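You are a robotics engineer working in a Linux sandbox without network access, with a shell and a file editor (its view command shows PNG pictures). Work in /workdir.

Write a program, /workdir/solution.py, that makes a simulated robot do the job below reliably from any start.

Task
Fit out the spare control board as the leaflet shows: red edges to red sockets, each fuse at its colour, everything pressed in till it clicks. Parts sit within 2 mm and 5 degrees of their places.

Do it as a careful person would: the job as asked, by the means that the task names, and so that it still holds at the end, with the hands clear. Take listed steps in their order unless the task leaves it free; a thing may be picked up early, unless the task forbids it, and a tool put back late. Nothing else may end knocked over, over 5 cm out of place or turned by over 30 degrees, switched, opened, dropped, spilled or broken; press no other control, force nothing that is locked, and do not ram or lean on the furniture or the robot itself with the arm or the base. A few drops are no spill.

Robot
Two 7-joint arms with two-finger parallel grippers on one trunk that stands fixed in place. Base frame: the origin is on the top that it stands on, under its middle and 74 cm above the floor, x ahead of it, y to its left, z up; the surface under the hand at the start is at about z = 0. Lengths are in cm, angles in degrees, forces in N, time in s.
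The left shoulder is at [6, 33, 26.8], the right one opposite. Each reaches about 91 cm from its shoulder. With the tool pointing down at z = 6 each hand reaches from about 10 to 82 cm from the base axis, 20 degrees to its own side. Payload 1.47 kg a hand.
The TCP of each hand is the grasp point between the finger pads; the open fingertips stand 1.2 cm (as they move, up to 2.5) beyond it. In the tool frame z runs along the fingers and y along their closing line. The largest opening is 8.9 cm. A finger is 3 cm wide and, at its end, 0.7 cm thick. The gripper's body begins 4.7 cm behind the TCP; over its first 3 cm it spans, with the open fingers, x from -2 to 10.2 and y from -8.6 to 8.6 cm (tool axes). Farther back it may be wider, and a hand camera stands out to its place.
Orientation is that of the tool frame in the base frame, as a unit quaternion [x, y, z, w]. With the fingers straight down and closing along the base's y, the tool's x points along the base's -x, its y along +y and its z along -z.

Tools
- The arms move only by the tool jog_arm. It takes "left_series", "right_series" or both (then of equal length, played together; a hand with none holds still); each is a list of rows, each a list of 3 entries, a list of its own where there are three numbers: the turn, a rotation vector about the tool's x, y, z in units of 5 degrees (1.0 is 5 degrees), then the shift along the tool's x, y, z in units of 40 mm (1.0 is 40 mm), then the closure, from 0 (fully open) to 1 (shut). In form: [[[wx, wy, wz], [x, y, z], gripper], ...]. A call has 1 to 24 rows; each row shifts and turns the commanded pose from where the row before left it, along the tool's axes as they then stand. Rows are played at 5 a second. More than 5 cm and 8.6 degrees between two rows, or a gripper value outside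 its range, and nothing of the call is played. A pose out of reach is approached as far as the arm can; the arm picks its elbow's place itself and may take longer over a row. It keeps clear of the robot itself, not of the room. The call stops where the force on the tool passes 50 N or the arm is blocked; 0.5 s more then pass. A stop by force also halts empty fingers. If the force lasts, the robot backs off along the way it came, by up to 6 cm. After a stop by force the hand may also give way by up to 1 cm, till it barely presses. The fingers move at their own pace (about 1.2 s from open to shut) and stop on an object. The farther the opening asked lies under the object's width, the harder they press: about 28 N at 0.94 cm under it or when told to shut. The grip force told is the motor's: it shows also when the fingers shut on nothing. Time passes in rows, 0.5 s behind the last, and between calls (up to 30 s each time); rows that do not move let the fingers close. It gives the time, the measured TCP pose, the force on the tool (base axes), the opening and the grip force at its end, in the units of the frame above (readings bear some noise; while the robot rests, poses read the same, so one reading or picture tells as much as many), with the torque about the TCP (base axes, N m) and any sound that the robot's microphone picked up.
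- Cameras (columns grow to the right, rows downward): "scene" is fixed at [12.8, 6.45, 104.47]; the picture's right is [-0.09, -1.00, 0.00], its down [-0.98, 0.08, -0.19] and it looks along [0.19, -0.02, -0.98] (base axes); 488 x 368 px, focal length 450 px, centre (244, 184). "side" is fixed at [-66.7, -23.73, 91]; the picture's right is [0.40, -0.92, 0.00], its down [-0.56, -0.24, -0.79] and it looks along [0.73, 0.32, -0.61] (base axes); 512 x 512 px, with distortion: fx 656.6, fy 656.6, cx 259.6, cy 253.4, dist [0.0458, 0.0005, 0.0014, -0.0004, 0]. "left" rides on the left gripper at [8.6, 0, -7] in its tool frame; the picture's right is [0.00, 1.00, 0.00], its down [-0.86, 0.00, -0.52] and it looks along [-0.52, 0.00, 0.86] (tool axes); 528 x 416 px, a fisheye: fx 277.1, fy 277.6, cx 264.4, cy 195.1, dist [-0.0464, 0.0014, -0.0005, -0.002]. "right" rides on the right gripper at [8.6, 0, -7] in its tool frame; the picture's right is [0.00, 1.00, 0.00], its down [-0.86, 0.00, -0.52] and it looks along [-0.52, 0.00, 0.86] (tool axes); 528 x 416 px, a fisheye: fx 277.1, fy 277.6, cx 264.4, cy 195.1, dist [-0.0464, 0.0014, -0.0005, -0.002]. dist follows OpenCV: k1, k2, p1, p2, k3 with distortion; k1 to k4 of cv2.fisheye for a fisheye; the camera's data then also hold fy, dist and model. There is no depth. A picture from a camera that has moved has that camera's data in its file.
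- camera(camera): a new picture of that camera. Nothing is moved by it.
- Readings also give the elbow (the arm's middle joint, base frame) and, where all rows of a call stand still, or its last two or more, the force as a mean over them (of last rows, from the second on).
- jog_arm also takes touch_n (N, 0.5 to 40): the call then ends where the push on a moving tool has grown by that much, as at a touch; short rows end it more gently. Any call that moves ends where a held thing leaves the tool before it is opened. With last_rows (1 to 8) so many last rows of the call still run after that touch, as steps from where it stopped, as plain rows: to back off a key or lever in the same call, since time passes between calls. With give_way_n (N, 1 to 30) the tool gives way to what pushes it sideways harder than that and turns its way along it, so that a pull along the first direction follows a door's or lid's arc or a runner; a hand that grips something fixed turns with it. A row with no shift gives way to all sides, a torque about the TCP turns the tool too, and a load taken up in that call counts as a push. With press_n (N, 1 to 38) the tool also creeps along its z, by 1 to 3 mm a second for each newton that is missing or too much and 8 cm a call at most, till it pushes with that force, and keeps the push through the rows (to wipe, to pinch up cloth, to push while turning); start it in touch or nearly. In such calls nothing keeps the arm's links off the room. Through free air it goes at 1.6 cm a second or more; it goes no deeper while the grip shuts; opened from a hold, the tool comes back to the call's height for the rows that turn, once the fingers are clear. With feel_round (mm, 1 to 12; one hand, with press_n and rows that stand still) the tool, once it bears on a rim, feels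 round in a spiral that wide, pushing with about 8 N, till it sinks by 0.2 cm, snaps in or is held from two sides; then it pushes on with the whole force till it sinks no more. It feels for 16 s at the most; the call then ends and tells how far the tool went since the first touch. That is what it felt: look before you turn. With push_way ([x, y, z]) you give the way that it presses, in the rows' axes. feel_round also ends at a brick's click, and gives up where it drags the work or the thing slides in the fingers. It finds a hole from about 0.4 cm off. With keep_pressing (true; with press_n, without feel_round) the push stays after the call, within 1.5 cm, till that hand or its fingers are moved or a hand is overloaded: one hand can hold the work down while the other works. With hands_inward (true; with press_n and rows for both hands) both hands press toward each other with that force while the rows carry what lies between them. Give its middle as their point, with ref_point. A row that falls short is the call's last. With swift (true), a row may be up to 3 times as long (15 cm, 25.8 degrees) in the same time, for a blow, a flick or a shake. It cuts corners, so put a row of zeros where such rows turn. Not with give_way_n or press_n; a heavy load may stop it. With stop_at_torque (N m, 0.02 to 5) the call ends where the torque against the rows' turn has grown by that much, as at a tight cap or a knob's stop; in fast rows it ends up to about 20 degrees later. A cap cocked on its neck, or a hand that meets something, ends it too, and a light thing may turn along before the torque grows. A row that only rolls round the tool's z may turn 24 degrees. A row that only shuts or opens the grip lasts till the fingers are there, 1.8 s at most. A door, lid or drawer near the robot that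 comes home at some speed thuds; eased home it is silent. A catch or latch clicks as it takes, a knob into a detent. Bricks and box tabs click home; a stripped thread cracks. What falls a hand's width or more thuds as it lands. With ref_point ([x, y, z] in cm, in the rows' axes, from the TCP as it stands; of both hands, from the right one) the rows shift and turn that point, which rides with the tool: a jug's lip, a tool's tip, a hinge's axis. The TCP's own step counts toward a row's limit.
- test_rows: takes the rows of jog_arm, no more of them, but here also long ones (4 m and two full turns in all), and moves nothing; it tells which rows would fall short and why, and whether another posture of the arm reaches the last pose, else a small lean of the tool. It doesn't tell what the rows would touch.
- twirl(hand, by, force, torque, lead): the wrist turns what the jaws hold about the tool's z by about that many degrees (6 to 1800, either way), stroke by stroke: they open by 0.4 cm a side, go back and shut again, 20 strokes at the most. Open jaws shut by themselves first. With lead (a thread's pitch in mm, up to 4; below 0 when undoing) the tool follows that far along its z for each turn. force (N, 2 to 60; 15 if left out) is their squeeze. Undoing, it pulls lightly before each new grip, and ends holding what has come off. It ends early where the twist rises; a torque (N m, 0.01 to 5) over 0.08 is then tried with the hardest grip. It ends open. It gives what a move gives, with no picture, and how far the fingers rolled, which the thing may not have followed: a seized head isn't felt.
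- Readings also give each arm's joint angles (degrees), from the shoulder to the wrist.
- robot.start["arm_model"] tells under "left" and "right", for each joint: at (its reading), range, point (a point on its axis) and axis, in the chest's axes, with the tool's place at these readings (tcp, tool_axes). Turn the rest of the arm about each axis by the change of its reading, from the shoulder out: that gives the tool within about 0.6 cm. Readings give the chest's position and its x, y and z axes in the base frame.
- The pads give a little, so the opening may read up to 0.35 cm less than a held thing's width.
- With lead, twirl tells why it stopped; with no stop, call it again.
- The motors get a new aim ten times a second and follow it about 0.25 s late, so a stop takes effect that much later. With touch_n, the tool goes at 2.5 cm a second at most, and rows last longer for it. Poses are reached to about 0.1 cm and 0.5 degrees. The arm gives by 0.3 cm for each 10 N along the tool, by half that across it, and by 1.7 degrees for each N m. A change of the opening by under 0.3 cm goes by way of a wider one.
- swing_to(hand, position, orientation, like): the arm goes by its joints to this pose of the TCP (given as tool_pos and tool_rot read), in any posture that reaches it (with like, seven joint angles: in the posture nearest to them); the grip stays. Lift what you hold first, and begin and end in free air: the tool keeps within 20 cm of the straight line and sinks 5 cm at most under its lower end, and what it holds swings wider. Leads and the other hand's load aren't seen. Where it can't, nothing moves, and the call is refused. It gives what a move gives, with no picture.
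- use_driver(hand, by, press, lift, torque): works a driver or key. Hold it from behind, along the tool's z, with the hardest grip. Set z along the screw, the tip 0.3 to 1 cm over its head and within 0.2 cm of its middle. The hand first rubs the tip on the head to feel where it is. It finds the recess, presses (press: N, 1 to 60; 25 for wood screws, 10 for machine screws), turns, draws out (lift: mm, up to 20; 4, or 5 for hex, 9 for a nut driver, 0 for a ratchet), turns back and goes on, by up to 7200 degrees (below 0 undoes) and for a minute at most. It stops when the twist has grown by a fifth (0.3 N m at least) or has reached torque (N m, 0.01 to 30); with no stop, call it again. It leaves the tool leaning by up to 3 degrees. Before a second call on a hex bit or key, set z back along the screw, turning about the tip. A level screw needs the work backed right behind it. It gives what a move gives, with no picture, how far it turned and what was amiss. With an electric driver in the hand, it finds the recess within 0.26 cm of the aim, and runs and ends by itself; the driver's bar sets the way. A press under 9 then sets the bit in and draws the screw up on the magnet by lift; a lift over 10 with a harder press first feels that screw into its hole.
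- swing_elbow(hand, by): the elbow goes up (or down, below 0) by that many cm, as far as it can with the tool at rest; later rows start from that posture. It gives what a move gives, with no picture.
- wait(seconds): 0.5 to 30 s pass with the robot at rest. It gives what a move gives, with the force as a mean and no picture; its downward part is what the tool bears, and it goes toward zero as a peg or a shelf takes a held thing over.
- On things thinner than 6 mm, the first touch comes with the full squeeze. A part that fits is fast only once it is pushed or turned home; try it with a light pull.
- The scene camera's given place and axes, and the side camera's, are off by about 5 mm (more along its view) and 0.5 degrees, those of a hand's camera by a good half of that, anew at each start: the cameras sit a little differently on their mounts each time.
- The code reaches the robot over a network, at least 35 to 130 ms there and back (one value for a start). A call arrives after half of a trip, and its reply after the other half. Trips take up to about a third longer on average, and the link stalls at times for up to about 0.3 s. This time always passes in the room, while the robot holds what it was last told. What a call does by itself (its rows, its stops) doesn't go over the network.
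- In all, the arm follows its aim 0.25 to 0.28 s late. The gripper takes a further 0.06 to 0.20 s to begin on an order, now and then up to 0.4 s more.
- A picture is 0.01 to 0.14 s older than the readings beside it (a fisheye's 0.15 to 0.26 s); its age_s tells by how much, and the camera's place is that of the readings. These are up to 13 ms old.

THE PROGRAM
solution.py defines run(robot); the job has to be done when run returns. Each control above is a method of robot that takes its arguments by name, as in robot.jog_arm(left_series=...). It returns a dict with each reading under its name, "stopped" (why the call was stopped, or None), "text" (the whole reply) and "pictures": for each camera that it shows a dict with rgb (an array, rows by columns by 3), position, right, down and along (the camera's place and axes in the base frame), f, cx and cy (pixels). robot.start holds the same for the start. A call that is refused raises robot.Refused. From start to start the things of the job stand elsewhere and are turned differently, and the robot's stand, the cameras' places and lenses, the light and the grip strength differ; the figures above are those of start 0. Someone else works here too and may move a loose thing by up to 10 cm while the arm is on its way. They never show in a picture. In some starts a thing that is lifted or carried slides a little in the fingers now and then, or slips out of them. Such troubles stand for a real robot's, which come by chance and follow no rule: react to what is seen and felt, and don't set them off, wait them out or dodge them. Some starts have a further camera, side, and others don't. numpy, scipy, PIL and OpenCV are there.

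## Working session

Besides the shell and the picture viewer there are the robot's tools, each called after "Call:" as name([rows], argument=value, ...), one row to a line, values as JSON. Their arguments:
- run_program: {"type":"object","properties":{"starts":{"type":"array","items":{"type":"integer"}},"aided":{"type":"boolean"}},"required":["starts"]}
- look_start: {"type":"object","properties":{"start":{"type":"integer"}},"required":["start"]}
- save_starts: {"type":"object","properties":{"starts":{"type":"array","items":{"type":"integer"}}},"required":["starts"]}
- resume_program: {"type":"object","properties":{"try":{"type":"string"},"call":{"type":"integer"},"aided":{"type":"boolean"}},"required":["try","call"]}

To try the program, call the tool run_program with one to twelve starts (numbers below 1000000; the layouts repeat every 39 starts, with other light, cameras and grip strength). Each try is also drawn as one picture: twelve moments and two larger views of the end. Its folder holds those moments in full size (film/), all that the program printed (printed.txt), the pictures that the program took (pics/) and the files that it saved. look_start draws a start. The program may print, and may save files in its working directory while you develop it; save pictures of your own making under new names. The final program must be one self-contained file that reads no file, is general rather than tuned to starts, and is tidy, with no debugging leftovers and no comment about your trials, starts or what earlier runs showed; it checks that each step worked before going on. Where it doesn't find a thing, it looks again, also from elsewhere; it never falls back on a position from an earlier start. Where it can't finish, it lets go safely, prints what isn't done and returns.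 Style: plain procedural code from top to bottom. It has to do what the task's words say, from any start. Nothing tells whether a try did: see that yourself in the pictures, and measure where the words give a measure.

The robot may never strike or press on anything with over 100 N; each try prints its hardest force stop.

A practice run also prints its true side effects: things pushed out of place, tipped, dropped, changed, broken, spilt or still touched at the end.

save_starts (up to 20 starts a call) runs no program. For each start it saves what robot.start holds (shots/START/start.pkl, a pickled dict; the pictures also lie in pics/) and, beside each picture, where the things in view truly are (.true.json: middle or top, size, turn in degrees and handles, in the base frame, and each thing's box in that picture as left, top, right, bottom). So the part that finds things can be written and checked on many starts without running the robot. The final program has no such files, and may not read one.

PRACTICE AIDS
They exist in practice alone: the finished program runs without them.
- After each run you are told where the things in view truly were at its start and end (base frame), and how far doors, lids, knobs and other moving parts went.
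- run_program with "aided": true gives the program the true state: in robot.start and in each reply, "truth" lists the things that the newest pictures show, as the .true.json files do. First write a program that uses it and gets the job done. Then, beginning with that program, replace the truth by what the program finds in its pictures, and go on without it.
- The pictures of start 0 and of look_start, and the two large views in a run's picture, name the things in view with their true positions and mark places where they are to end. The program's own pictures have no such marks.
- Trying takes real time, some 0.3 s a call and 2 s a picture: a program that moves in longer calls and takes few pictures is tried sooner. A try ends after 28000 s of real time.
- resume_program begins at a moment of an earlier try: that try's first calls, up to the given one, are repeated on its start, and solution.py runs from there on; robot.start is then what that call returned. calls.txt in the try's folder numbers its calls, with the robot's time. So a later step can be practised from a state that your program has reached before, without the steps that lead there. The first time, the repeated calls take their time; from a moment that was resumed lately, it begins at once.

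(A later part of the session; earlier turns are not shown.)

```bash
cd /workdir && cat src/plan.py src/motion.py
```

```text
# ---------------------------------------------------------------- planning a move: grasp, hand and where to

HOVER, MEETING_GAP, SHOVE = 5.5, 13, 4.0
# Spare room kept from the leaflet and the walls; it is given up bit by bit for a part that lies close to them.
WALL_MARGINS = (2.0, 0.5, -1.0)


def bounding_box(model, T):
    lo, hi = model["bounds"]
    return T @ frame(None, (lo + hi) / 2), (hi - lo) / 2


def note_obstacles():
    """Lists, as boxes, all the low things that the arms must keep off."""
    things = scenery()
    if "map" in state:
        layers = state["map"]["layers"]
        for layer, half, height in ((layers[..., 0], 1.0, 2.2), (hue_layer(layers, "fan bridge"), 2.5, 4.0)):
            stray = make_model([block("grey", 0, 0, 2 * half, 2 * half, -0.7, height - 0.7)])
            things += [(stray, frame(None, point)) for point in map_peaks(layer, 0.6, 0.35)[0][:25]]
    state["low boxes"] = [bounding_box(model, T) for model, T in things]


def place_among(kind, pose, things, grow=0.0):
    """The pose, with the solids that stand round a part of this kind there."""
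    middle = apply(pose, middle_of(MODELS[kind]))
    return pose, solids_near([BENCH] + things, middle, min(radius_of(kind), 3.5) + 4.5, grow)


def raised(tool, height):
    """The tool pose this much higher, along the steepest way that keeps the fingers beside what they grip."""
    return shifted(tool, height * unit(UP - tool[2, 1] * tool[:3, 1]))


def arm_options(hand, tools, width):
    """For each tool pose, what it costs the arm to come down to it, and its postures."""
    other = state["parking"][other_hand(hand)]
    knuckles = [[0, side * (width / 2 + 1.5), -3.5, 2.0] for side in (-1, 1)]
    postures, costs = zip(*find_postures(hand, tools, knuckles, other, 0.4, 10))
    costs = np.array([0.35 * min(each, default=np.inf) for each in costs])
    good = np.flatnonzero(costs < np.inf)
    if len(good):
        above, reached = solve_postures(hand, [raised(tools[i], HOVER) for i in good], [postures[i][0] for i in good])
        gaps = clearances(hand, above, [[0, side * (width / 2 + 0.4), 0.8, 2.2] for side in (-1, 1)], other).min(1)
        costs[good] += np.where(reached & (gaps > -0.3), np.maximum(1 - gaps, 0), np.inf)
    return costs, postures


def with_hands(grasps, poses):
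    """The better of the grasps, each with a hand, that an arm can make with the part in all these poses; best first."""
    moves = []
    for first in range(0, len(grasps), 24):
        if any(move["cost"] < grasps[first]["cost"] + 1.5 * len(poses) for move in moves):
            break
        for hand in HANDS:
            options = [dict(grasp, hand=hand, postures=[]) for grasp in grasps[first:first + 24]]
            for pose in poses:
                if options:
                    tools = [pose @ option["tool"] for option in options]
                    costs, postures = arm_options(hand, tools, options[0]["width"])
                    options = [dict(option, cost=option["cost"] + cost, postures=option["postures"] + [found])
                               for option, cost, found in zip(options, costs, postures) if cost < np.inf]
            moves += options
    for move in moves:
        move["cost"] += 0.25 * (move["hand"] != state["active"])
        move["cost"] += state["random"].uniform(0, 0.01 + 0.5 * state["setbacks"])
    return sorted(moves, key=lambda move: move["cost"])


def seat_poses(kind, place):
    seat = state["board"] @ frame(None, place)
    return [seat, seat @ HALF_TURN] if kind in EITHER_WAY_ROUND else [seat]


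def plan_fitting(part, place):
    """The best way to take the part straight to its seat, or None."""
    kind, others, moves = part["kind"], scenery([part]), []
    start = place_among(kind, part["pose"], others, 0.08)
    for seat in seat_poses(kind, place):
        grasps = find_grasps(kind, [start, place_among(kind, seat, others)], pressing=True)
        moves += [dict(move, goal=seat, fitting=True) for move in with_hands(grasps, [part["pose"], seat])]
    return min(moves, key=lambda move: move["cost"], default=None)


def drawn_back(tool, distance):
    return tool @ frame(None, [0, 0, -distance])


def hands_apart(first, second):
    """Least gap between the bodies of two hands at these tool poses."""
    others = np.c_[apply(second, HAND_BALLS[:, :3]), HAND_BALLS[:, 3]]
    return ball_gap(apply(first, HAND_BALLS[:, :3])[None], HAND_BALLS[:, 3], others)[0]


def arms_apart(hand, joints, other):
    """Least gap between the two arms in these postures, but for that between their hands."""
    arm = state["arms"][hand]
    gaps = np.linalg.norm(arm_balls(hand, joints)[0][:, None] - arm_balls(other_hand(hand), other)[0], axis=-1)
    in_hand = arm["links"] == 6
    return (gaps - arm["radii"][:, None] - arm["radii"])[~(in_hand[:, None] & in_hand)].min()


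def plan_meeting(give, take):
    """Where, low over the bench, both hands can hold the part: its cost, the part's pose and the arms' postures."""
    random, count = state["random"], 3000
    poses = np.tile(np.eye(4), (count, 1, 1))
    poses[:, :3, :3] = Rotation.from_quat(random.normal(size=(count, 4))).as_matrix()
    spots = random.uniform([-36, -22, 6], [36, 10, 20], (count, 3))
    poses[:, :3, 3] = apply(state["board"], spots)
    own = spots[:, 2] / 8 + 1.5 * (np.abs(spots[:, :2]) < (12, 9)).all(1)
    costs = own.copy()
    for move in (give, take):
        along = poses[:, :3, :3] @ move["tool"][:3, 2]
        wrists = poses[:, :3, 3] - 20 * along
        reach = np.linalg.norm(wrists - state["arms"][move["hand"]]["points"][0], axis=1)
        costs += 1.5 * along[:, 2] + ((reach - 40) / 20) ** 2 + np.maximum(9 - wrists[:, 2], 0)
    chosen = np.argsort(costs)[:40]
    poses, own = poses[chosen], own[chosen]
    fingers = [[0, 0, 1.5, 3.5]]
    giving, taking = (find_postures(move["hand"], poses @ move["tool"], fingers, None, 1.5, 8) for move in (give, take))
    best = (np.inf, None, None)
    for pose, cost, (first, first_costs), (second, second_costs) in zip(poses, own, giving, taking):
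        if len(first) and len(second):
            room = arms_apart(give["hand"], first[0], second[0])
            cost += 0.5 * (first_costs[0] + second_costs[0]) + np.maximum(8 - room, 0) / 2
            if room > 3 and cost < best[0]:
                before, reached = solve_postures(take["hand"], drawn_back(pose @ take["tool"], MEETING_GAP), second[0])
                margin = joint_margin(take["hand"], np.vstack([before, second[:1]])).min()
                if reached[0] and margin > 10 and clearances(take["hand"], before, fingers, first[0]).min() > 0:
                    best = (cost, pose, (first[:1], before))
    return best


def plan_handing(part, place):
    """The best way to pick the part up with one hand and fit it with the other, or None."""
    kind, others, takers = part["kind"], scenery([part]), []
    if kind not in WAISTS:
        return None
    start = place_among(kind, part["pose"], others, 0.08)
    givers = with_hands(find_grasps(kind, [start], (-20, WAISTS[kind])), [part["pose"]])
    for seat in seat_poses(kind, place):
        grasps = find_grasps(kind, [place_among(kind, seat, others)], (WAISTS[kind] - 0.13, 20), True)
        found = with_hands(grasps[:10], [seat]) or with_hands(grasps, [seat])
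        takers += [dict(move, goal=seat, fitting=True) for move in found]
    pairs = sorted(((give["cost"] + take["cost"], give, take) for give in givers for take in takers
                    if give["hand"] != take["hand"]), key=lambda pair: pair[0])
    moves = []
    for cost, give, take in pairs[:60]:
        room = hands_apart(give["tool"], take["tool"])
        if room > 1.5 and len(moves) < 3:
            more, meeting, postures = plan_meeting(give, take)
            moves.append(dict(give, cost=cost + 0.4 * more + max(0, 3 - room), taker=take,
                              meeting=meeting, meeting_postures=postures))
    return min((move for move in moves if move["cost"] < np.inf), key=lambda move: move["cost"], default=None)


def resting_pose(kind, up):
    model, rot = MODELS[kind], tilting(np.array(up, float), UP)
    return frame(rot, -rot @ middle_of(model) * [1, 1, 0] - (bounding_corners(model) @ rot[2]).min() * UP)


def free_spots(part, count):
    """Frames on bare bench, turned at random, with room for the part and the fingers; and what each costs."""
    chart = state["map"]
    points = chart["points"][::3, ::3] * [1, 1, 0]
    bare = chart["inside"] & (chart["weight"] > 0.15) & (blur(chart["layers"][..., 0].copy(), 1) < 0.25)
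    room = cv2.distanceTransform(np.pad(bare, 1).astype(np.uint8), cv2.DIST_L2, 5)[1:-1:3, 1:-1:3] * CELL
    room = np.minimum(room, box_distance(points, [bounding_box(model, T) for model, T in scenery([part])]))
    room -= radius_of(part["kind"])
    way = sum(np.linalg.norm(points - T[:3, 3], axis=-1) for T in (part["pose"], state["board"]))
    costs = np.maximum(5 - room, 0) / 3 + way / 80
    well_inside = (np.abs(apply(inverse(state["board"]), points)[..., :2] - [0, -4]) < (42, 22)).all(-1)
    points, costs = points[well_inside], (costs + 20 * (room < 2.2))[well_inside]
    chosen = np.argsort(costs + state["random"].exponential(2.5, len(costs)))[:count]
    return np.array([frame(turn("z", 137.5 * i), points[k]) for i, k in enumerate(chosen)]), costs[chosen]


def best_at_spots(moves, poses):
    """For each of the part's poses, the cheapest of a few of these moves, its cost and its postures there."""
    few = [move for hand in HANDS for move in [move for move in moves if move["hand"] == hand][:2]]
    options = [arm_options(move["hand"], poses @ move["tool"], move["width"]) for move in few]
    table = np.array([move["cost"] + costs for move, (costs, _) in zip(few, options)])
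    return table.min(0), [(few[k], options[k][1][i]) for i, k in enumerate(table.argmin(0))]


def next_moves(kind, rest, place, others):
    """The moves with which a part that rests like this could go on toward its seat, and what that costs besides."""
    fitting = []
    for seat in seat_poses(kind, place):
        fitting += with_hands(find_grasps(kind, [rest, place_among(kind, seat, others)], pressing=True), [seat])
    upright = place_among(kind, resting_pose(kind, UP), [])
    ways = [(fitting, 0), (with_hands(find_grasps(kind, [rest, upright])[:1], []), 6)]
    if kind in WAISTS:
        ways.append((with_hands(find_grasps(kind, [rest], (-20, WAISTS[kind]))[:1], []), 4))
    ways = [(sorted(moves, key=lambda move: move["cost"]), extra) for moves, extra in ways if moves]
    return min(ways, key=lambda way: way[0][0]["cost"] + way[1], default=None)


def plan_setting_down(part, place):
    """The best way to lay the part on a free spot so that it is easier to fit from there, or None."""
    kind, others, moves = part["kind"], scenery([part]), []
    start = place_among(kind, part["pose"], others, 0.08)
    spots, spot_costs = free_spots(part, 48)
    flat, on_end = [(0, 1, 0), (0, -1, 0)], [(1, 0, 0), (-1, 0, 0)]
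    for ups in ([flat] if kind in FUSES.values() else [[UP], flat + on_end, [-UP]]) + [[part["pose"][2, :3]]]:
        for up in ups:
            rest = place_among(kind, resting_pose(kind, up), [])
            first = with_hands(find_grasps(kind, [start, rest]), [part["pose"]])
            if first:
                second, extra = next_moves(kind, rest, place, others) or (first, 10)
                costs, chosen = best_at_spots(first, spots @ rest[0])
                costs = costs + spot_costs + best_at_spots(second, spots @ rest[0])[0] + extra
                move, postures = chosen[costs.argmin()]
                if costs.min() < np.inf:
                    moves.append(dict(move, cost=costs.min(), goal=spots[costs.argmin()] @ rest[0], fitting=False,
                                      postures=move["postures"] + [postures]))
        if moves:
            break
    return min(moves, key=lambda move: move["cost"], default=None)


def elbow_room(points):
    """How far these points lie from the robot's stand, the walls and the low things."""
    stand = ball_gap(points[:, None], np.zeros(1), stand_balls())
    return np.min([stand, box_distance(points, state["walls"]), box_distance(points, state["low boxes"]) + 6], 0)


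def trial_shoves(part, count):
    """Random tool poses with the shut fingertips beside the part, and for each the level way through its middle."""
    random, corners = state["random"], apply(part["pose"], bounding_corners(MODELS[part["kind"]]))
    bearings = random.uniform(0, 2 * np.pi, count)
    ways = np.c_[np.cos(bearings), np.sin(bearings), np.zeros(count)]
    ways *= random.uniform(0.8, radius_of(part["kind"]) + 2.5, (count, 1))
    heights = random.uniform(max(corners[:, 2].min(), 0.1), max(corners[:, 2].max() - 0.2, 0.3), count)
    tools = np.tile(np.eye(4), (count, 1, 1))
    angles = random.uniform([0, -58, -12], [360, 58, 12], (count, 3))
    tools[:, :3, :3] = Rotation.from_euler("ZYX", angles, degrees=True).as_matrix() @ POINT_DOWN
    lowest = np.c_[np.clip(-8 * tools[:, 2, 0], -1.5, 1.5), np.zeros(count), np.full(count, finger_tip(0))]
    tips = centre_of(part) * [1, 1, 0] + np.outer(heights, UP) - ways
    tools[:, :3, 3] = tips - (tools[:, :3, :3] @ lowest[..., None])[..., 0]
    return tools, ways


def hand_room(tools):
    """Least gap of the hand's body, at each of these poses, from the robot's stand, the walls and the bench."""
    centres, radii = HAND_BALLS[:, :3] @ tools[:, :3, :3].transpose(0, 2, 1) + tools[:, None, :3, 3], HAND_BALLS[:, 3]
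    nearest = np.minimum(box_distance(centres, state["walls"]) - state["wall margin"], centres[..., 2])
    return np.minimum((nearest - radii).min(1), ball_gap(centres, radii, stand_balls()) - 0.7)


def plan_shove(part):
    """A push with the shut fingertips toward the open, for a part that cannot be gripped where it lies; or None."""
    model, middle, fingers = MODELS[part["kind"]], centre_of(part), finger_sweep(0)
    own = solids_near([(model, part["pose"])], middle, 20)
    others = solids_near([BENCH] + scenery([part]), middle, radius_of(part["kind"]) + SHOVE + 3)
    starts, ways = trial_shoves(part, 12000)
    free = np.flatnonzero((hand_room(starts) > 0.6) & (separation(starts, fingers, own).min(1) > 0.2))[:1200]
    starts, ways = starts[free], ways[free]
    shifts = SHOVE * ways / np.linalg.norm(ways, axis=1, keepdims=True)
    costs = lean_cost(starts) - np.minimum(elbow_room(middle + shifts), 14) / 2
    ends, pushed, depths = starts.copy(), np.tile(part["pose"], (len(starts), 1, 1)), np.zeros(len(starts))
    for share in np.linspace(0, 1, 12):
        ends[:, :3, 3] = starts[:, :3, 3] + share * (ways + shifts)
        pushed[:, :3, 3] = part["pose"][:3, 3] + 0.25 * UP + share * shifts
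        depths = np.maximum(depths, -separation(ends, fingers, own).min(1))
        costs += risk_of(separation(ends, fingers, others)) / 6 + 0.4 * (separation(pushed, model, others).min(1) < 0)
    costs += 40 * np.maximum(0.2 - depths, 0) - 2 * np.minimum(depths, 1) + 20 * (hand_room(ends) < 0.6)
    chosen, moves = np.argsort(costs)[:400], []
    for hand in HANDS if len(chosen) else ():
        (first, postures), (second, _) = (arm_options(hand, tools[chosen], 0) for tools in (starts, ends))
        moves += [{"hand": hand, "cost": cost, "start": starts[i], "end": ends[i], "postures": found}
                  for i, cost, found in zip(chosen, costs[chosen] + first + second, postures) if cost < 15]
    return min(moves, key=lambda move: move["cost"], default=None)


def best_move(part, place):
    best = None
    for planner, extra, good_enough in ((plan_fitting, 0, 4), (plan_handing, 1, 10), (plan_setting_down, 2, 0)):
        move = planner(part, place)
        if move is not None and (best is None or move["cost"] + extra < best["cost"]):
            best = dict(move, cost=move["cost"] + extra)
        if best is not None and best["cost"] < good_enough:
            break
    return best


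def plan_move(part, place):
    """What to move next, and how: the part itself, or else a loose neighbour that is in its way."""
    note_obstacles()
    for margin in WALL_MARGINS:
        state["wall margin"] = margin
        best = best_move(part, place)
        if best is not None:
            break
    if best is None:
        state["wall margin"] = WALL_MARGINS[0]
    if best is None or (state["setbacks"] > 2 and state["random"].uniform() < 0.5):
        ends, reach = (centre_of(part), apply(state["board"], place)), radius_of(part["kind"]) + 1.5
        for other in loose_parts():
            near = any(len(solids_near([(MODELS[other["kind"]], other["pose"])], end, reach)[0]) for end in ends)
            move = plan_setting_down(other, PLACES[other["kind"]]) if near and other is not part else None
            if move is not None:
                return other, move
    return part, best


# ---------------------------------------------------------------- moving the hands

FULL_GAP = 8.9


def call(name, **arguments):
    reply = getattr(state["robot"], name)(**arguments)
    state["readings"].update(reply)
    state["tool"] = {hand: tool_pose(hand) for hand in HANDS}
    heard = str(reply.get("heard"))
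    if "snap" in heard or "pop" in heard:
        state["clicked"] = heard.rfind("snap") > heard.rfind("pop")
    trace(name, arguments, reply)
    return reply


def tool_pose(hand):
    readings = state["readings"]
    return frame(Rotation.from_quat(readings[hand + "_tool_rot"]).as_matrix(), readings[hand + "_tool_pos"])


def rows_between(start, goal, closure, step):
    spin = rotation_vector(start[:3, :3].T @ goal[:3, :3])
    shift = goal[:3, 3] - start[:3, 3]
    count = max(1, int(np.ceil(max(np.linalg.norm(shift) / step, np.degrees(np.linalg.norm(spin)) / 6))))
    rows = []
    for i in range(count):
        rot = start[:3, :3] @ cv2.Rodrigues(spin * i / count)[0]
        rows.append([(np.degrees(spin) / count / 5).tolist(), (rot.T @ shift / count / 4).tolist(), closure])
    return rows


def jog(hand, *goals, step=1.0, rest=0, **options):
    """Leads the tool straight through the goals, then stands still for some rows; gives the last reply."""
    rows, start, closure = [], state["tool"][hand], state["closure"][hand]
    for goal in goals:
        rows += rows_between(start, goal, closure, step)
        start = goal
    rows += [[[0, 0, 0], [0, 0, 0], closure]] * rest
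    for i in range(0, len(rows), 24):
        reply = call("jog_arm", **{hand + "_series": rows[i:i + 24]}, **options)
        if reply["stopped"]:
            break
    return reply


def creep(hand, *goals, step=0.5, touch_n=6, rest=0):
    """A short, gentle move; with the tool set to give way it also ends closer to its goal."""
    return jog(hand, *goals, step=step, rest=rest, touch_n=touch_n, give_way_n=20)


def arrived(hand, goal):
    distance, angle = apart(state["tool"][hand], goal)
    return distance < 0.8 and angle < 3


def set_gap(hand, gap):
    state["closure"][hand] = float(np.clip(1 - gap / FULL_GAP, 0, 1))
    return jog(hand, rest=1)[hand + "_finger_gap"]


def swing(hand, posture, goal=None, depth=0):
    """One joint move to the posture; in halves where it is long, strays from the straight line, or is refused.

    A short piece that is still refused is jogged.
    Gives "there", "refused", "stopped", or "astray" if the arm took another posture.
    """
    start = joints_of(hand)
    poses = tool_frames(hand, np.linspace(start, posture, 9))
    tips, goal = poses[:, :3, 3], poses[-1] if goal is None else goal
    stray = np.linalg.norm(tips - np.linspace(tips[0], tips[-1], 9), axis=1).max()
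    if np.abs(posture - start).max() < 75 and stray < 12 and tips[:, 2].min() > min(tips[0, 2], tips[-1, 2]) - 3:
        try:
            reply = call("swing_to", hand=hand, position=goal[:3, 3].tolist(), like=posture.tolist(),
                         orientation=Rotation.from_matrix(goal[:3, :3]).as_quat().tolist())
            if reply["stopped"] or not arrived(hand, goal):
                return "stopped"
            meant, taken = arm_balls(hand, [posture, joints_of(hand)])
            return "there" if np.linalg.norm(meant - taken, axis=1).max() < 5 else "astray"
        except state["robot"].Refused:
            trace("refused", posture, "")
            pass
    if depth == 5:
        stopped = jog(hand, goal, step=2, touch_n=8)["stopped"]
        return "there" if arrived(hand, goal) else "stopped" if stopped else "refused"
    outcome = swing(hand, (start + posture) / 2, None, depth + 1)
    return swing(hand, posture, goal, depth + 1) if outcome == "there" else outcome


def travel(hand, goal, postures):
    """Brings the tool through free air to the goal, in the first of these postures that it can get to.

    A part is carried low and well over the bench where there is such a way.
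    """
    over_bench = (state["board"] @ frame(None, [0, -4, 0]), np.array([47, 24, 26]))
    for zone in [None] if state["held"][hand] is None else [over_bench, None]:
        for posture in postures[:4]:
            outcome = "refused"
            for passing in plan_path(hand, joints_of(hand), posture, zone) or []:
                outcome = swing(hand, passing, goal if passing is posture else None)
                if outcome != "there":
                    break
            trace("travel", (hand, posture, zone), outcome)
            if outcome == "stopped":
                jog(hand, shifted(state["tool"][hand], 3 * UP), touch_n=10)
                return False
            if outcome != "refused" and arrived(hand, goal):
                return True
    return False


def choose_parking(hand):
    """A folded posture, turned as far from the work as the room allows."""
    arm, best, least = state["arms"][hand], None, np.inf
    toward = state["board"][:3, 3] - arm["points"][0]
    facing = np.degrees(np.arctan2(toward[1], toward[0])) * arm["axes"][0, 2]
    work = [(state["board"] @ frame(None, [0, -2, 0]), np.array([36, 18, 60]))]
    for shoulder, elbow in ((-15, 125), (-25, 145), (-35, 130), (-42, 152)):
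        for way in (-1, 1):
            for roll in (-90, 0, 90, 160):
                q = np.tile([0.0, shoulder, 0, elbow, 0, 180 - shoulder - elbow, roll], (36, 1))
                q[:, 0] = np.clip(facing + way * 5 * np.arange(36), *EASY_RANGE[0])
                gaps = clearances(hand, q, [[0, 0, 0, 4.0]])[:, 1:].min(1)
                balls = arm_balls(hand, q)
                room = np.minimum(box_distance(balls, work)[:, arm["links"] >= 4].mean(1), 20)
                room += np.minimum(np.linalg.norm((balls - state["board"][:3, 3])[..., :2], axis=-1).min(1), 30)
                costs = (np.arange(36) / 4 - room + 4 * np.maximum(4 - gaps, 0)
                         + 4 * np.maximum(2.5 - np.minimum.accumulate(gaps), 0))
                if costs.min() < least:
                    best, least = q[costs.argmin()], costs.min()
    return best


def park(hand):
    posture = state["parking"][hand]
    pose = tool_frames(hand, posture)[0]
    return arrived(hand, pose) or travel(hand, pose, [posture] * 3)


def take_up(hand):
    """Makes this the working hand."""
    state["active"] = hand
    park(other_hand(hand))
```

```bash
cd /workdir && cat src/arm.py src/dev.py; grep -n "def push_in" -A 24 tmp/final_a.py; cat tmp/ed.py mk.py
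```

```text
# ---------------------------------------------------------------- arms: kinematics and clearance

HANDS = ("left", "right")
# Balls (link, x, y, z, radius) that cover the right arm standing straight up, from its shoulder;
# the left arm is its mirror image.
ARM_BALLS = np.array([
    [2, 0, 8, 0, 6.0], [2, 0, 8, 9, 6.0], [2, 0, 0, 11, 5.8], [3, 0, 0, 20, 5.4], [3, 4.5, 0, 28.5, 5.6],
    [4, 5.3, -9, 29.3, 5.2], [4, 0, -8, 36, 5.2], [4, -2.5, 0, 39, 5.0], [4, -2.5, 0, 45, 4.6],
    [5, -2.5, -2, 50, 4.4], [5, -2.5, -6.5, 54, 3.4], [5, -2.5, -7.5, 59, 3.4], [5, -2.5, -7, 63.5, 4.2],
    [6, -2.5, 0, 63.5, 4.8], [6, -6.5, 0, 63.5, 4.8], [6, -10.1, 0, 63, 4.8], [6, -10.1, 0, 69, 4.4]])
# Balls (x, y, z, radius) that cover the gripper's body, knuckles and camera, in the tool frame.
HAND_BALLS = np.array([
    [0, 0, -15, 4.4], [0, 0, -11.5, 4.2], [0, 3.2, -7.7, 3.0], [0, -3.2, -7.7, 3.0], [0, 0, -7.7, 3.0],
    [8.6, 0, -7.5, 1.9], [5.5, 0, -9, 1.6], [-4.0, 0, -9.8, 2.6],
    [0, 6.5, -5.5, 2.2], [0, -6.5, -5.5, 2.2]])
EASY_RANGE = np.array([[-160, 160], [-52, 70], [-85, 85], [40, 168], [-105, 105], [-50, 145], [-170, 170]])
JOINT_WEIGHTS = np.array([1, 1, 0.8, 0.8, 0.5, 0.5, 0.3])
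TRUNK_BALLS = np.array([[0, 0, 3, 6], [4, 0, 9, 3.8], [-1, 0, 9, 5], [-6, 0, 9, 5]]
                       + [[-0.2 * (z - 10), 0, z, 3.0] for z in range(14, 95, 4)], float)


def read_arm_model(hand):
    """Joint axes and tool frame of the arm standing straight up, in the base frame."""
    model = state["readings"]["arm_model"][hand]
    chest = frame(np.array(state["readings"]["chest axes"]).T, state["readings"]["chest position"])
    points, axes, T = [], [], chest
    for point, axis, angle in zip(np.array(model["point"]), np.array(model["axis"]), model["at"]):
        points.append(apply(T, point))
        axes.append(unit(T[:3, :3] @ axis))
        rot = turn(axis, -angle)
        T = T @ frame(rot, point - rot @ point)
    u, _, vt = np.linalg.svd(np.array(model["tool_axes"]).T)
    tool = T @ frame(u @ vt, model["tcp"])
    axes = np.array(axes)
    cross = np.cross(np.eye(3)[None], axes[:, None, :])
    links = np.r_[ARM_BALLS[:, 0], np.full(len(HAND_BALLS), 7)].astype(int) - 1
    mirror = [1, 1 if hand == "right" else -1, 1]
    centres = np.vstack([ARM_BALLS[:, 1:4] * mirror + points[0], apply(tool, HAND_BALLS[:, :3])])
    foot = points[0][:2]
    column = [np.r_[foot, z, 6.3] for z in (0, 6, 12, 18, 24, 28)] + [np.r_[foot - [6.5, 0], 2.5, 3.6]]
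    return {"points": np.array(points), "axes": axes, "cross": cross, "cross2": cross @ cross, "tool": tool,
            "range": np.array(model["range"]), "links": links, "centres": centres,
            "radii": np.r_[ARM_BALLS[:, 4], HAND_BALLS[:, 3]], "column": np.array(column)}


def link_frames(hand, joints):
    """For postures (n, 7): turns (n, 7, 3, 3) and shifts (n, 7, 3) of the links from the straight arm."""
    arm = state["arms"][hand]
    a = np.radians(np.atleast_2d(joints))[..., None, None]
    own = np.eye(3) + np.sin(a) * arm["cross"] + (1 - np.cos(a)) * arm["cross2"]
    shift = arm["points"] - (own @ arm["points"][..., None])[..., 0]
    for i in range(1, 7):
        shift[:, i] = shift[:, i - 1] + (own[:, i - 1] @ shift[:, i, :, None])[..., 0]
        own[:, i] = own[:, i - 1] @ own[:, i]
    return own, shift


def tool_frames(hand, joints):
    rot, shift = link_frames(hand, joints)
    T = np.tile(np.eye(4), (len(rot), 1, 1))
    T[:, :3, :3], T[:, :3, 3] = rot[:, 6], shift[:, 6]
    return T @ state["arms"][hand]["tool"]


def solve_postures(hand, goals, seeds, rounds=30):
    """Postures near the seeds (n, 7) that put the tool at the goals, and which of them get there."""
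    arm = state["arms"][hand]
    q = np.array(seeds, float).reshape(-1, 7)
    goals = np.broadcast_to(goals, (len(q), 4, 4))
    reached = np.zeros(len(q), bool)
    todo = np.arange(len(q))
    for _ in range(rounds):
        rot, shift = link_frames(hand, q[todo])
        tip = rot[:, 6] @ arm["tool"][:3, 3] + shift[:, 6]
        rest = goals[todo, :3, :3] @ (rot[:, 6] @ arm["tool"][:3, :3]).transpose(0, 2, 1)
        error = np.hstack([(goals[todo, :3, 3] - tip) / 30, rotation_vector(rest)])
        size = np.linalg.norm(error, axis=1)
        reached[todo] = size < 0.002
        axes = (rot @ arm["axes"][..., None])[..., 0]
        points = (rot @ arm["points"][..., None])[..., 0] + shift
        J = np.concatenate([np.cross(axes, tip[:, None] - points) / 30, axes], 2)
        error *= np.minimum(1, 0.6 / (size + 1e-9))[:, None]
        step = J @ np.linalg.solve(J.transpose(0, 2, 1) @ J + 0.003 * np.eye(6), error[..., None])
        moved = q[todo] + np.degrees(step[..., 0])
        moved[:, ::2] = (moved[:, ::2] + 180) % 360 - 180
        moved[:, 1::2] = np.clip(moved[:, 1::2], arm["range"][1::2, 0], arm["range"][1::2, 1])
        q[todo] = moved
        todo = todo[size >= 0.002]
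        if not len(todo):
            break
    return q, reached & (joint_margin(hand, q) > 0)


def joint_margin(hand, joints):
    limits = state["arms"][hand]["range"]
    return np.minimum(joints - limits[:, 0], limits[:, 1] - joints).min(-1)


def arm_balls(hand, joints):
    arm = state["arms"][hand]
    rot, shift = link_frames(hand, joints)
    return (rot[:, arm["links"]] @ arm["centres"][..., None])[..., 0] + shift[:, arm["links"]]


def box_distance(points, boxes):
    """Least signed distance of points (..., 3) from boxes given as (frame, half sizes)."""
    least = np.full(points.shape[:-1], 99.0)
    for T, half in boxes:
        out = np.abs((points - T[:3, 3]) @ T[:3, :3]) - half
        least = np.minimum(least, np.linalg.norm(np.maximum(out, 0), axis=-1) + np.minimum(out.max(-1), 0))
    return least


def ball_gap(centres, radii, others):
    """Least gap between balls (n, k, 3) and fixed balls (m, 4)."""
    squared = (centres ** 2).sum(-1)[..., None] - 2 * centres @ others[:, :3].T + (others[:, :3] ** 2).sum(-1)
    return (np.sqrt(np.maximum(squared, 0)) - others[:, 3] - radii[:, None]).min((1, 2))


def stand_balls():
    return np.vstack([TRUNK_BALLS] + [state["arms"][hand]["column"] for hand in HANDS])


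def other_hand(hand):
    return HANDS[1 - HANDS.index(hand)]


def joints_of(hand):
    return np.array(state["readings"][hand + "_joint angles"])


def clearances(hand, joints, extra=(), other=None):
    """Least gaps (cm) of the arm in these postures: from the bench and low things, from tall things, from the robot.

    extra holds further balls in the tool frame; other is the other arm's posture, if it counts.
    """
    arm = state["arms"][hand]
    joints = np.atleast_2d(joints)
    centres, radii, links = arm_balls(hand, joints), arm["radii"], arm["links"]
    if len(extra):
        extra = np.array(extra, float)
        tools = tool_frames(hand, joints)
        more = (tools[:, None, :3, :3] @ extra[:, :3, None])[..., 0] + tools[:, None, :3, 3]
        centres, radii = np.concatenate([centres, more], 1), np.r_[radii, extra[:, 3]]
        links = np.r_[links, np.full(len(extra), 6)]
    below = centres[..., 2].copy()
    near = below - radii < 9
    below[near] = np.minimum(below[near], box_distance(centres[near], state["low boxes"]))
    own = [ball_gap(centres, radii, np.vstack([TRUNK_BALLS, state["arms"][other_hand(hand)]["column"]])) - 0.7,
           ball_gap(centres[:, links >= 4], radii[links >= 4], arm["column"]) - 1.2]
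    for upper, lower in ((links == 1, links >= 4), (links == 2, links >= 5), ((links == 3) | (links == 4), links == 6)):
        between = np.linalg.norm(centres[:, upper, None] - centres[:, None, lower], axis=-1)
        own.append((between - radii[upper, None] - radii[lower]).min((1, 2)) - 1.5)
    if other is not None:
        name = other_hand(hand)
        balls = np.c_[arm_balls(name, other)[0], state["arms"][name]["radii"]]
        own.append(ball_gap(centres, radii, np.vstack([balls, np.r_[tool_frames(name, other)[0, :3, 3], 6.0]])) - 3)
    tall = (box_distance(centres, state["walls"]) - radii).min(1)
    return np.c_[(below - radii).min(1), tall - state["wall margin"], np.min(own, 0)]


def travel_balls(hand):
    """Balls round the fingers and what they hold, for moves through free air."""
    half = state["readings"][hand + "_finger_gap"] / 2 + 0.4
    balls = [[0, half, 0.8, 2.2], [0, -half, 0.8, 2.2]]
    part = state["held"][hand]
    if part is not None:
        lo, hi = MODELS[part["kind"]]["bounds"]
        radius = np.linalg.norm((hi - lo)[1:]) / 2 + 0.3
        for x in np.linspace(lo[0], hi[0], 5)[[1, 3]]:
            balls.append(np.r_[apply(part["in_hand"], np.r_[x, (lo + hi)[1:] / 2]), radius])
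    return np.array(balls)


def posture_cost(hand, joints, gaps):
    """Low for postures with room to spare, far from the joints' limits, with the elbow up and nothing twisted."""
    limits = state["arms"][hand]["range"]
    margins = np.minimum(joints - limits[:, 0], limits[:, 1] - joints)
    rot, shift = link_frames(hand, joints)
    elbow = (rot[:, 3] @ state["arms"][hand]["points"][3] + shift[:, 3])[:, 2]
    twisted = np.maximum(0, np.maximum(EASY_RANGE[:, 0] - joints, joints - EASY_RANGE[:, 1])).sum(1)
    return ((np.maximum(0, 1 - margins / 25) ** 2).sum(1) * 4 + np.maximum(0, 1 - gaps.min(1) / 4) ** 2 * 4
            + np.maximum(0, 1 - np.abs(joints[:, 5]) / 25) ** 2 + twisted / 12
            + (56 - elbow) / 15 + (joints[:, 4] / 110) ** 2 + (joints[:, 2] / 110) ** 2)


def find_postures(hand, goals, extra=(), other=None, least_gap=0.6, seeds=24):
    """For each goal, the clear postures that reach it and their costs, best first."""
    arm = state["arms"][hand]
    goals = np.array(goals).reshape(-1, 4, 4)
    q = state["random"].normal([0, 10, 0, 110, 0, 50, 0], [35, 30, 40, 30, 55, 45, 130], (len(goals), seeds, 7))
    toward = goals[:, :3, 3] - 20 * goals[:, :3, 2] - arm["points"][0]
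    q[..., 0] += (np.degrees(np.arctan2(toward[:, 1], toward[:, 0])) * arm["axes"][0, 2])[:, None]
    q[:, 0] = joints_of(hand)
    q = np.clip(q.reshape(-1, 7), arm["range"][:, 0], arm["range"][:, 1])
    q, good = solve_postures(hand, np.repeat(goals, seeds, 0), q)
    good &= joint_margin(hand, q) > 5
    cost = np.full(len(q), np.inf)
    if good.any():
        gaps = clearances(hand, q[good], extra, other)
        cost[good] = np.where(gaps.min(1) >= least_gap, posture_cost(hand, q[good], gaps), np.inf)
    found = []
    for postures, costs in zip(q.reshape(-1, seeds, 7), cost.reshape(-1, seeds)):
        order = np.argsort(costs)[:np.isfinite(costs).sum()]
        found.append((postures[order], costs[order]))
    return found


def travel_gaps(hand, joints, zone):
    """Clearances for a move through free air; the edge of the zone, a box for the tool to stay in, counts as tall."""
    gaps = clearances(hand, joints, travel_balls(hand), joints_of(other_hand(hand)))
    if zone is not None:
        outside = box_distance(tool_frames(hand, joints)[:, :3, 3], [zone])
        gaps[:, 1] = np.minimum(gaps[:, 1], np.maximum(4.5 - outside, 0))
    return gaps


def way_is_clear(hand, start, goal, ends):
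    """Whether a straight joint move keeps off everything; near the ends of its path it may be as close as they are."""
    postures, end_gaps, zone = ends
    q = np.linspace(start, goal, 3 + int(np.abs((goal - start) * JOINT_WEIGHTS).max() / 2))
    from_ends = np.linalg.norm((q[:, None] - postures) * JOINT_WEIGHTS, axis=-1)[..., None]
    needed = np.minimum([2.5, 2.5, 1.5], (end_gaps - 0.4 + from_ends / 15).min(1))
    return bool((travel_gaps(hand, q, zone) >= needed).all())


def grow_trees(hand, ends):
    """A chain of postures from one end to the other, found by growing a random tree from each; or None."""
    postures, random = ends[0], state["random"]
    trees = [[(q, None)] for q in postures]
    for tree, tool in zip(trees, tool_frames(hand, postures)):
        for rise in (5, 12, 22):
            q, good = solve_postures(hand, shifted(tool, rise * UP), tree[-1][0])
            if good[0] and way_is_clear(hand, tree[-1][0], q[0], ends):
                tree.append((q[0], len(tree) - 1))
    lowest, highest = np.minimum(EASY_RANGE[:, 0], postures.min(0)), np.maximum(EASY_RANGE[:, 1], postures.max(0))
    for attempt in range(700):
        tree, target = trees[attempt % 2], trees[1 - attempt % 2]
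        if attempt >= 1:
            aim = postures[0] + (postures[1] - postures[0]) * random.uniform() + random.normal(0, 15 + attempt / 12, 7)
            aim = np.clip(aim, lowest, highest)
            near = int(np.argmin([np.linalg.norm((q - aim) * JOINT_WEIGHTS) for q, _ in tree]))
            step = aim - tree[near][0]
            aim = tree[near][0] + step * min(1, 50 / np.linalg.norm(step * JOINT_WEIGHTS))
            if not way_is_clear(hand, tree[near][0], aim, ends):
                continue
            tree.append((aim, near))
        near = int(np.argmin([np.linalg.norm((q - tree[-1][0]) * JOINT_WEIGHTS) for q, _ in target]))
        if way_is_clear(hand, tree[-1][0], target[near][0], ends):
            halves = [[], []]
            for half, nodes, index in zip(halves, (tree, target), (len(tree) - 1, near)):
                while index is not None:
                    posture, index = nodes[index]
                    half.append(posture)
            return halves[attempt % 2][::-1] + halves[1 - attempt % 2]
    return None


def plan_path(hand, start, goal, zone):
    """Postures to pass, ending with the goal, such that straight joint moves between them are clear; or None."""
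    ends = np.array([start, goal]), travel_gaps(hand, [start, goal], zone), zone
    if ends[1][1].min() < -0.5:
        return None
    chain = [start, goal] if way_is_clear(hand, start, goal, ends) else grow_trees(hand, ends)
    for share in (0.6, 0.5, 0.3, 0.2, 0) if chain else ():
        i = 1
        while i < len(chain) - 1:
            before, here, after = chain[i - 1:i + 2]
            if way_is_clear(hand, before, after, ends):
                del chain[i]
                continue
            chord = (after - before) * JOINT_WEIGHTS
            along = np.clip((here - before) * JOINT_WEIGHTS @ chord / (chord @ chord), 0, 1)
            tighter = here + share * (before + along * (after - before) - here)
            if way_is_clear(hand, before, tighter, ends) and way_is_clear(hand, tighter, after, ends):
                chain[i] = tighter
            i += 1
    return chain and chain[1:]
import pickle, copy
np.set_printoptions(precision=2, suppress=True, linewidth=250)
DEV={'n':0,'t0':time.time(),'truth':[],'cpu':0,'where':{}}
def log(*a):
    with open('log.txt','a') as f: print(*a,file=f)
def deg(d): return np.r_[d[:3],np.degrees(d[3:])]
def onb(p): return apply(inverse(state['board']),p) if state.get('board') is not None else np.array(p)
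def vs(j): return 'sh %.2f fi %.2f hue %.2f lead %.2f g %d %s'%(j['share'],j['fine'],j['hue'],j['lead'],j['gain'],'GOOD' if j['good'] else 'bad')
def er(kind,T):
    c=apply(T,middle_of(MODELS[kind])); th=[t for t in DEV['truth'] if t['name'].split()[-1]==kind.split()[-1]]
    if th:
        t=min(th,key=lambda t:np.linalg.norm(c-t['centre']))
        if np.linalg.norm(c-t['centre'])<3: return "[err %d,%d,%d tilt %d/%d]"%(*np.round(100*(c-t['centre'])@state['board'][:3,:3]),np.degrees(np.arccos(min(1,T[2,2]))).round(),t['tilt'])
    return ''
def ps(kind,T): return f"{kind} {onb(apply(T,middle_of(MODELS[kind])))} up {T[2,:3]} {er(kind,T)}"
def trace(name,a,r):
    if name in('ranked',): return
    if name in('swing_to','jog_arm'): DEV['cpu']=time.process_time()
    if name=='refused': log('REFUSED',a,r)
    elif name=='picture':
        DEV['n']+=1
        keep={k:copy.deepcopy(state.get(k)) for k in('board','mount','leaflet','holders','parts','held','camera_in_tool','parking','walls')}
        pickle.dump(dict(pic={k:v for k,v in a.items() if k!='rgb'},cam=r['name'],state=keep,readings={k:v for k,v in state['readings'].items() if k not in('pictures','text','arm_model','truth')}),open(f"v{DEV['n']:03d}.pkl",'wb'))
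        log(f"  pic {DEV['n']} {r['name']}")
    elif name in('swing_to','jog_arm'):
        h=a.get('hand') or ('left' if 'left_series' in a else 'right')
        log('    ',name[:3],h[0],'t',r['clock'],onb(r[h+'_tool_pos']),'lean %.0f'%np.degrees(np.arccos(min(1,-tool_pose(h)[2,2]))),'gap',r[h+'_finger_gap'],'F',r[h+'_wrist_force'],('dq %.0f'%np.abs(np.array(r[h+'_joint angles'])-a['like']).max()) if 'like' in a else '',
            ('STOP '+r['stopped'].replace('the force on the tool changed by as much as was asked','touch').split(';')[0][:120]) if r['stopped'] else '',('HEARD '+str(r['heard'])) if r.get('heard') else '','real %.0f'%(time.time()-DEV['t0']))
    elif name=='board': log('board score %.2f'%a,[round(f[1],2) for f in r])
    elif name=='holder': log('holder score %.2f'%a,[round(f[2],2) for f in r],onb(r[0][1][:3,3]),{h:deg(difference(state['mount'][h],np.eye(4))) for h in HANDS})
    elif name=='calibrated': log('calibrated tips',list(a),{h:deg(difference(r[h],np.eye(4))) for h in HANDS},state['board'][:3,3])
    elif name=='identify': log('  identify at',onb(a[1]),a[2].round(1),ps(a[0],r[0]),vs(r[1]))
    elif name=='refit': log('  refit',ps(a['kind'],r[0]),'moved',deg(difference(r[0],a['pose'])),vs(r[1]))
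    elif name=='plan':
        ln=lambda T:round(np.degrees(np.arccos(-T[2,2])))*(1 if T[2,0]>0 else -1); m=r
        ds=lambda m:f"{m['hand']} cost {m['cost']:.2f} grip {int(m['centre'][2]>.95)},{m['axis']} bite {m['bite']:.2f} tip {apply(m['tool'],[0,0,finger_tip(m['width'])])}"
        if m is None: t='None'
        elif 'taker' in m: t=f"HAND {ds(m)} lean {ln(a['pose']@m['tool'])} | {ds(m['taker'])} lean {ln(m['taker']['goal']@m['taker']['tool'])} meet {onb(m['meeting'][:3,3]).round()} {ln(m['meeting']@m['tool'])} {ln(m['meeting']@m['taker']['tool'])}"
        else: t=f"{'FIT' if m['fitting'] else 'down'} {ds(m)} lean {ln(a['pose']@m['tool'])} -> {ln(m['goal']@m['tool'])} to {onb(m['goal'][:3,3])}"
        log('PLAN',ps(a['kind'],a['pose']),t)
    elif name=='meeting': log('  meeting',ps(a['kind'],a['pose']),'moved',deg(r[0]),vs(r[1]))
    elif name in('at grasp','pushed'): log('  '+name,'tool off',np.kron(np.eye(2),state['board'][:3,:3].T)@deg(difference(state['tool'][a],r)))
    elif name=='over seat': log('  over seat: tool off',np.kron(np.eye(2),state['board'][:3,:3].T)@deg(difference(state['tool'][a],r[0])),'board seen',deg(difference(r[1],state['board'])))
    elif name=='held':
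        h=next(h for h in HANDS if state['held'][h] is a); T=state['tool'][h]@r[0]
        log('  held change',deg(difference(r[0],a['in_hand'])),'slid %.2f'%r[1],vs(r[2]),'was',er(a['kind'],state['tool'][h]@a['in_hand']),'now',er(a['kind'],T))
    elif name=='seated': log('SEATED?',ps(a['kind'],a['pose']),vs(r))
    elif name=='off seat': log('  off seat %.2f %.2f %.1f'%r)
    elif name=='travel':
        if r!='there': log('  TRAVEL',a[0],r,'zone' if a[2] else '',joints_of(a[0]).round(),travel_gaps(a[0],joints_of(a[0]),a[2])[0],a[1].round(),travel_gaps(a[0],a[1],a[2])[0])
    elif name=='shove': log('SHOVE',ps(a['kind'],a['pose']),r and (r['hand'],round(r['cost'],1),onb(apply(r['start'],[0,0,finger_tip(0)])),(r['end']-r['start'])[:3,3]@state['board'][:3,:3],lean_of(r['start'][None])))
    elif name=='mishap':
        import traceback; log('MISHAP',traceback.format_exc())
    else: log(name,a,r)
_run=run
def run(robot):
    pickle.dump({k:v for k,v in robot.start.items() if k!='pictures'},open('start.pkl','wb'))
    def note(r):
        th=r.get('truth'); th=th['things'] if isinstance(th,dict) else th
        if th is not None:
            DEV['truth']=th
            for t in th:
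                if t['name'][-4:] in('flet','lder') and state.get('board') is not None and abs(onb(t['centre'])[0])<55:
                    w=(t['centre'],t['yaw']); o=DEV['where'].setdefault(t['name'],w)
                    if o!=w: log('MOVED',t['name'],o,w); DEV['where'][t['name']]=w
        return r
    class Wrapped:
        start=robot.start; Refused=robot.Refused
        def camera(self,**k): return note(robot.camera(**k))
        def __getattr__(self,n): return getattr(robot,n)
        def swing_to(self,**k):
            h=k['hand']; rec=dict(hand=h,q0=joints_of(h),like=np.array(k['like']),other=joints_of(other_hand(h)),t0=state['readings']['clock'],gap=state['readings'][h+'_finger_gap'],held=state['held'][h] is not None,cpu=time.process_time()-DEV['cpu'])
            try:
                r=robot.swing_to(**k); rec.update(q1=np.array(r[h+'_joint angles']),t1=r['clock'],stopped=r['stopped'],text=r['text'][:200]); return r
            finally:
                with open('swings.pkl','ab') as f: pickle.dump(rec,f)
    try: _run(Wrapped())
    except Exception:
        import traceback; log(traceback.format_exc()); raise
2284:def push_in(hand, goal, entry, force, spiral):
2285-    """Lowers the pins into the socket and presses; where they bear on its rim, they feel for the holes."""
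2286-    above = shifted(goal, (entry + 0.15) * UP)
2287-    for _ in range(3):
2288-        creep(hand, above)
2289-        if np.linalg.norm(difference(state["tool"][hand], above)[:2]) < 0.07:
2290-            break
2291-    state["clicked"] = False
2292-    creep(hand, shifted(goal, -0.1 * UP), step=0.1, touch_n=5)
2293-    pressing = {"rest": 5, "press_n": force, "push_way": (-state["tool"][hand][2, :3]).tolist()}
2294-    if not state["clicked"] and height_over(hand, goal) > 0.2:
2295-        jog(hand, feel_round=spiral, **pressing)
2296-    if not state["clicked"] and height_over(hand, goal) < entry - 0.2:
2297-        jog(hand, **pressing)
2298-
2299-
2300-def pull_out(hand, goal, height):
2301-    """Draws the held part straight up to this height over its seat."""
2302-    for _ in range(4):
2303-        if height_over(hand, goal) < height - 0.2:
2304-            jog(hand, shifted(state["tool"][hand], (height - height_over(hand, goal)) * UP), step=0.2)
2305-
2306-
2307-def insert(part, move, rim):
2308-    """Lines the held part up over its seat and pushes it in; tells whether it clicked in its place."""
def sub(f,a,b,n=1):
    s=open(f'/workdir/src/{f}.py').read(); assert s.count(a)>=1,(f,a); open(f'/workdir/src/{f}.py','w').write(s.replace(a,b) if n==0 else s.replace(a,b,n))
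def redef(f,name,text):
    import re
    s=open(f'/workdir/src/{f}.py').read(); m=re.search(r'^def %s\(.*?(?=^\S|\Z)'%name,s,re.S|re.M); assert m,name
    open(f'/workdir/src/{f}.py','w').write(s[:m.start()]+(text.strip('\n')+'\n\n\n' if text else '')+s[m.end():])
import sys,re
FILES='head geom models arm motion vision views search parts grasp plan finding job'.split()
final='final' in sys.argv
src=''.join(open(f'/workdir/src/{f}.py').read().rstrip()+'\n\n\n' for f in FILES+([] if final else ['dev']+sys.argv[1:]))
if final: src=re.sub(r'^ *trace\(.*\)\n','',src,flags=re.M).rstrip()+'\n'
open('/workdir/solution.py','w').write(src); compile(src,'s','exec'); print(len(src.splitlines()),'lines')
```

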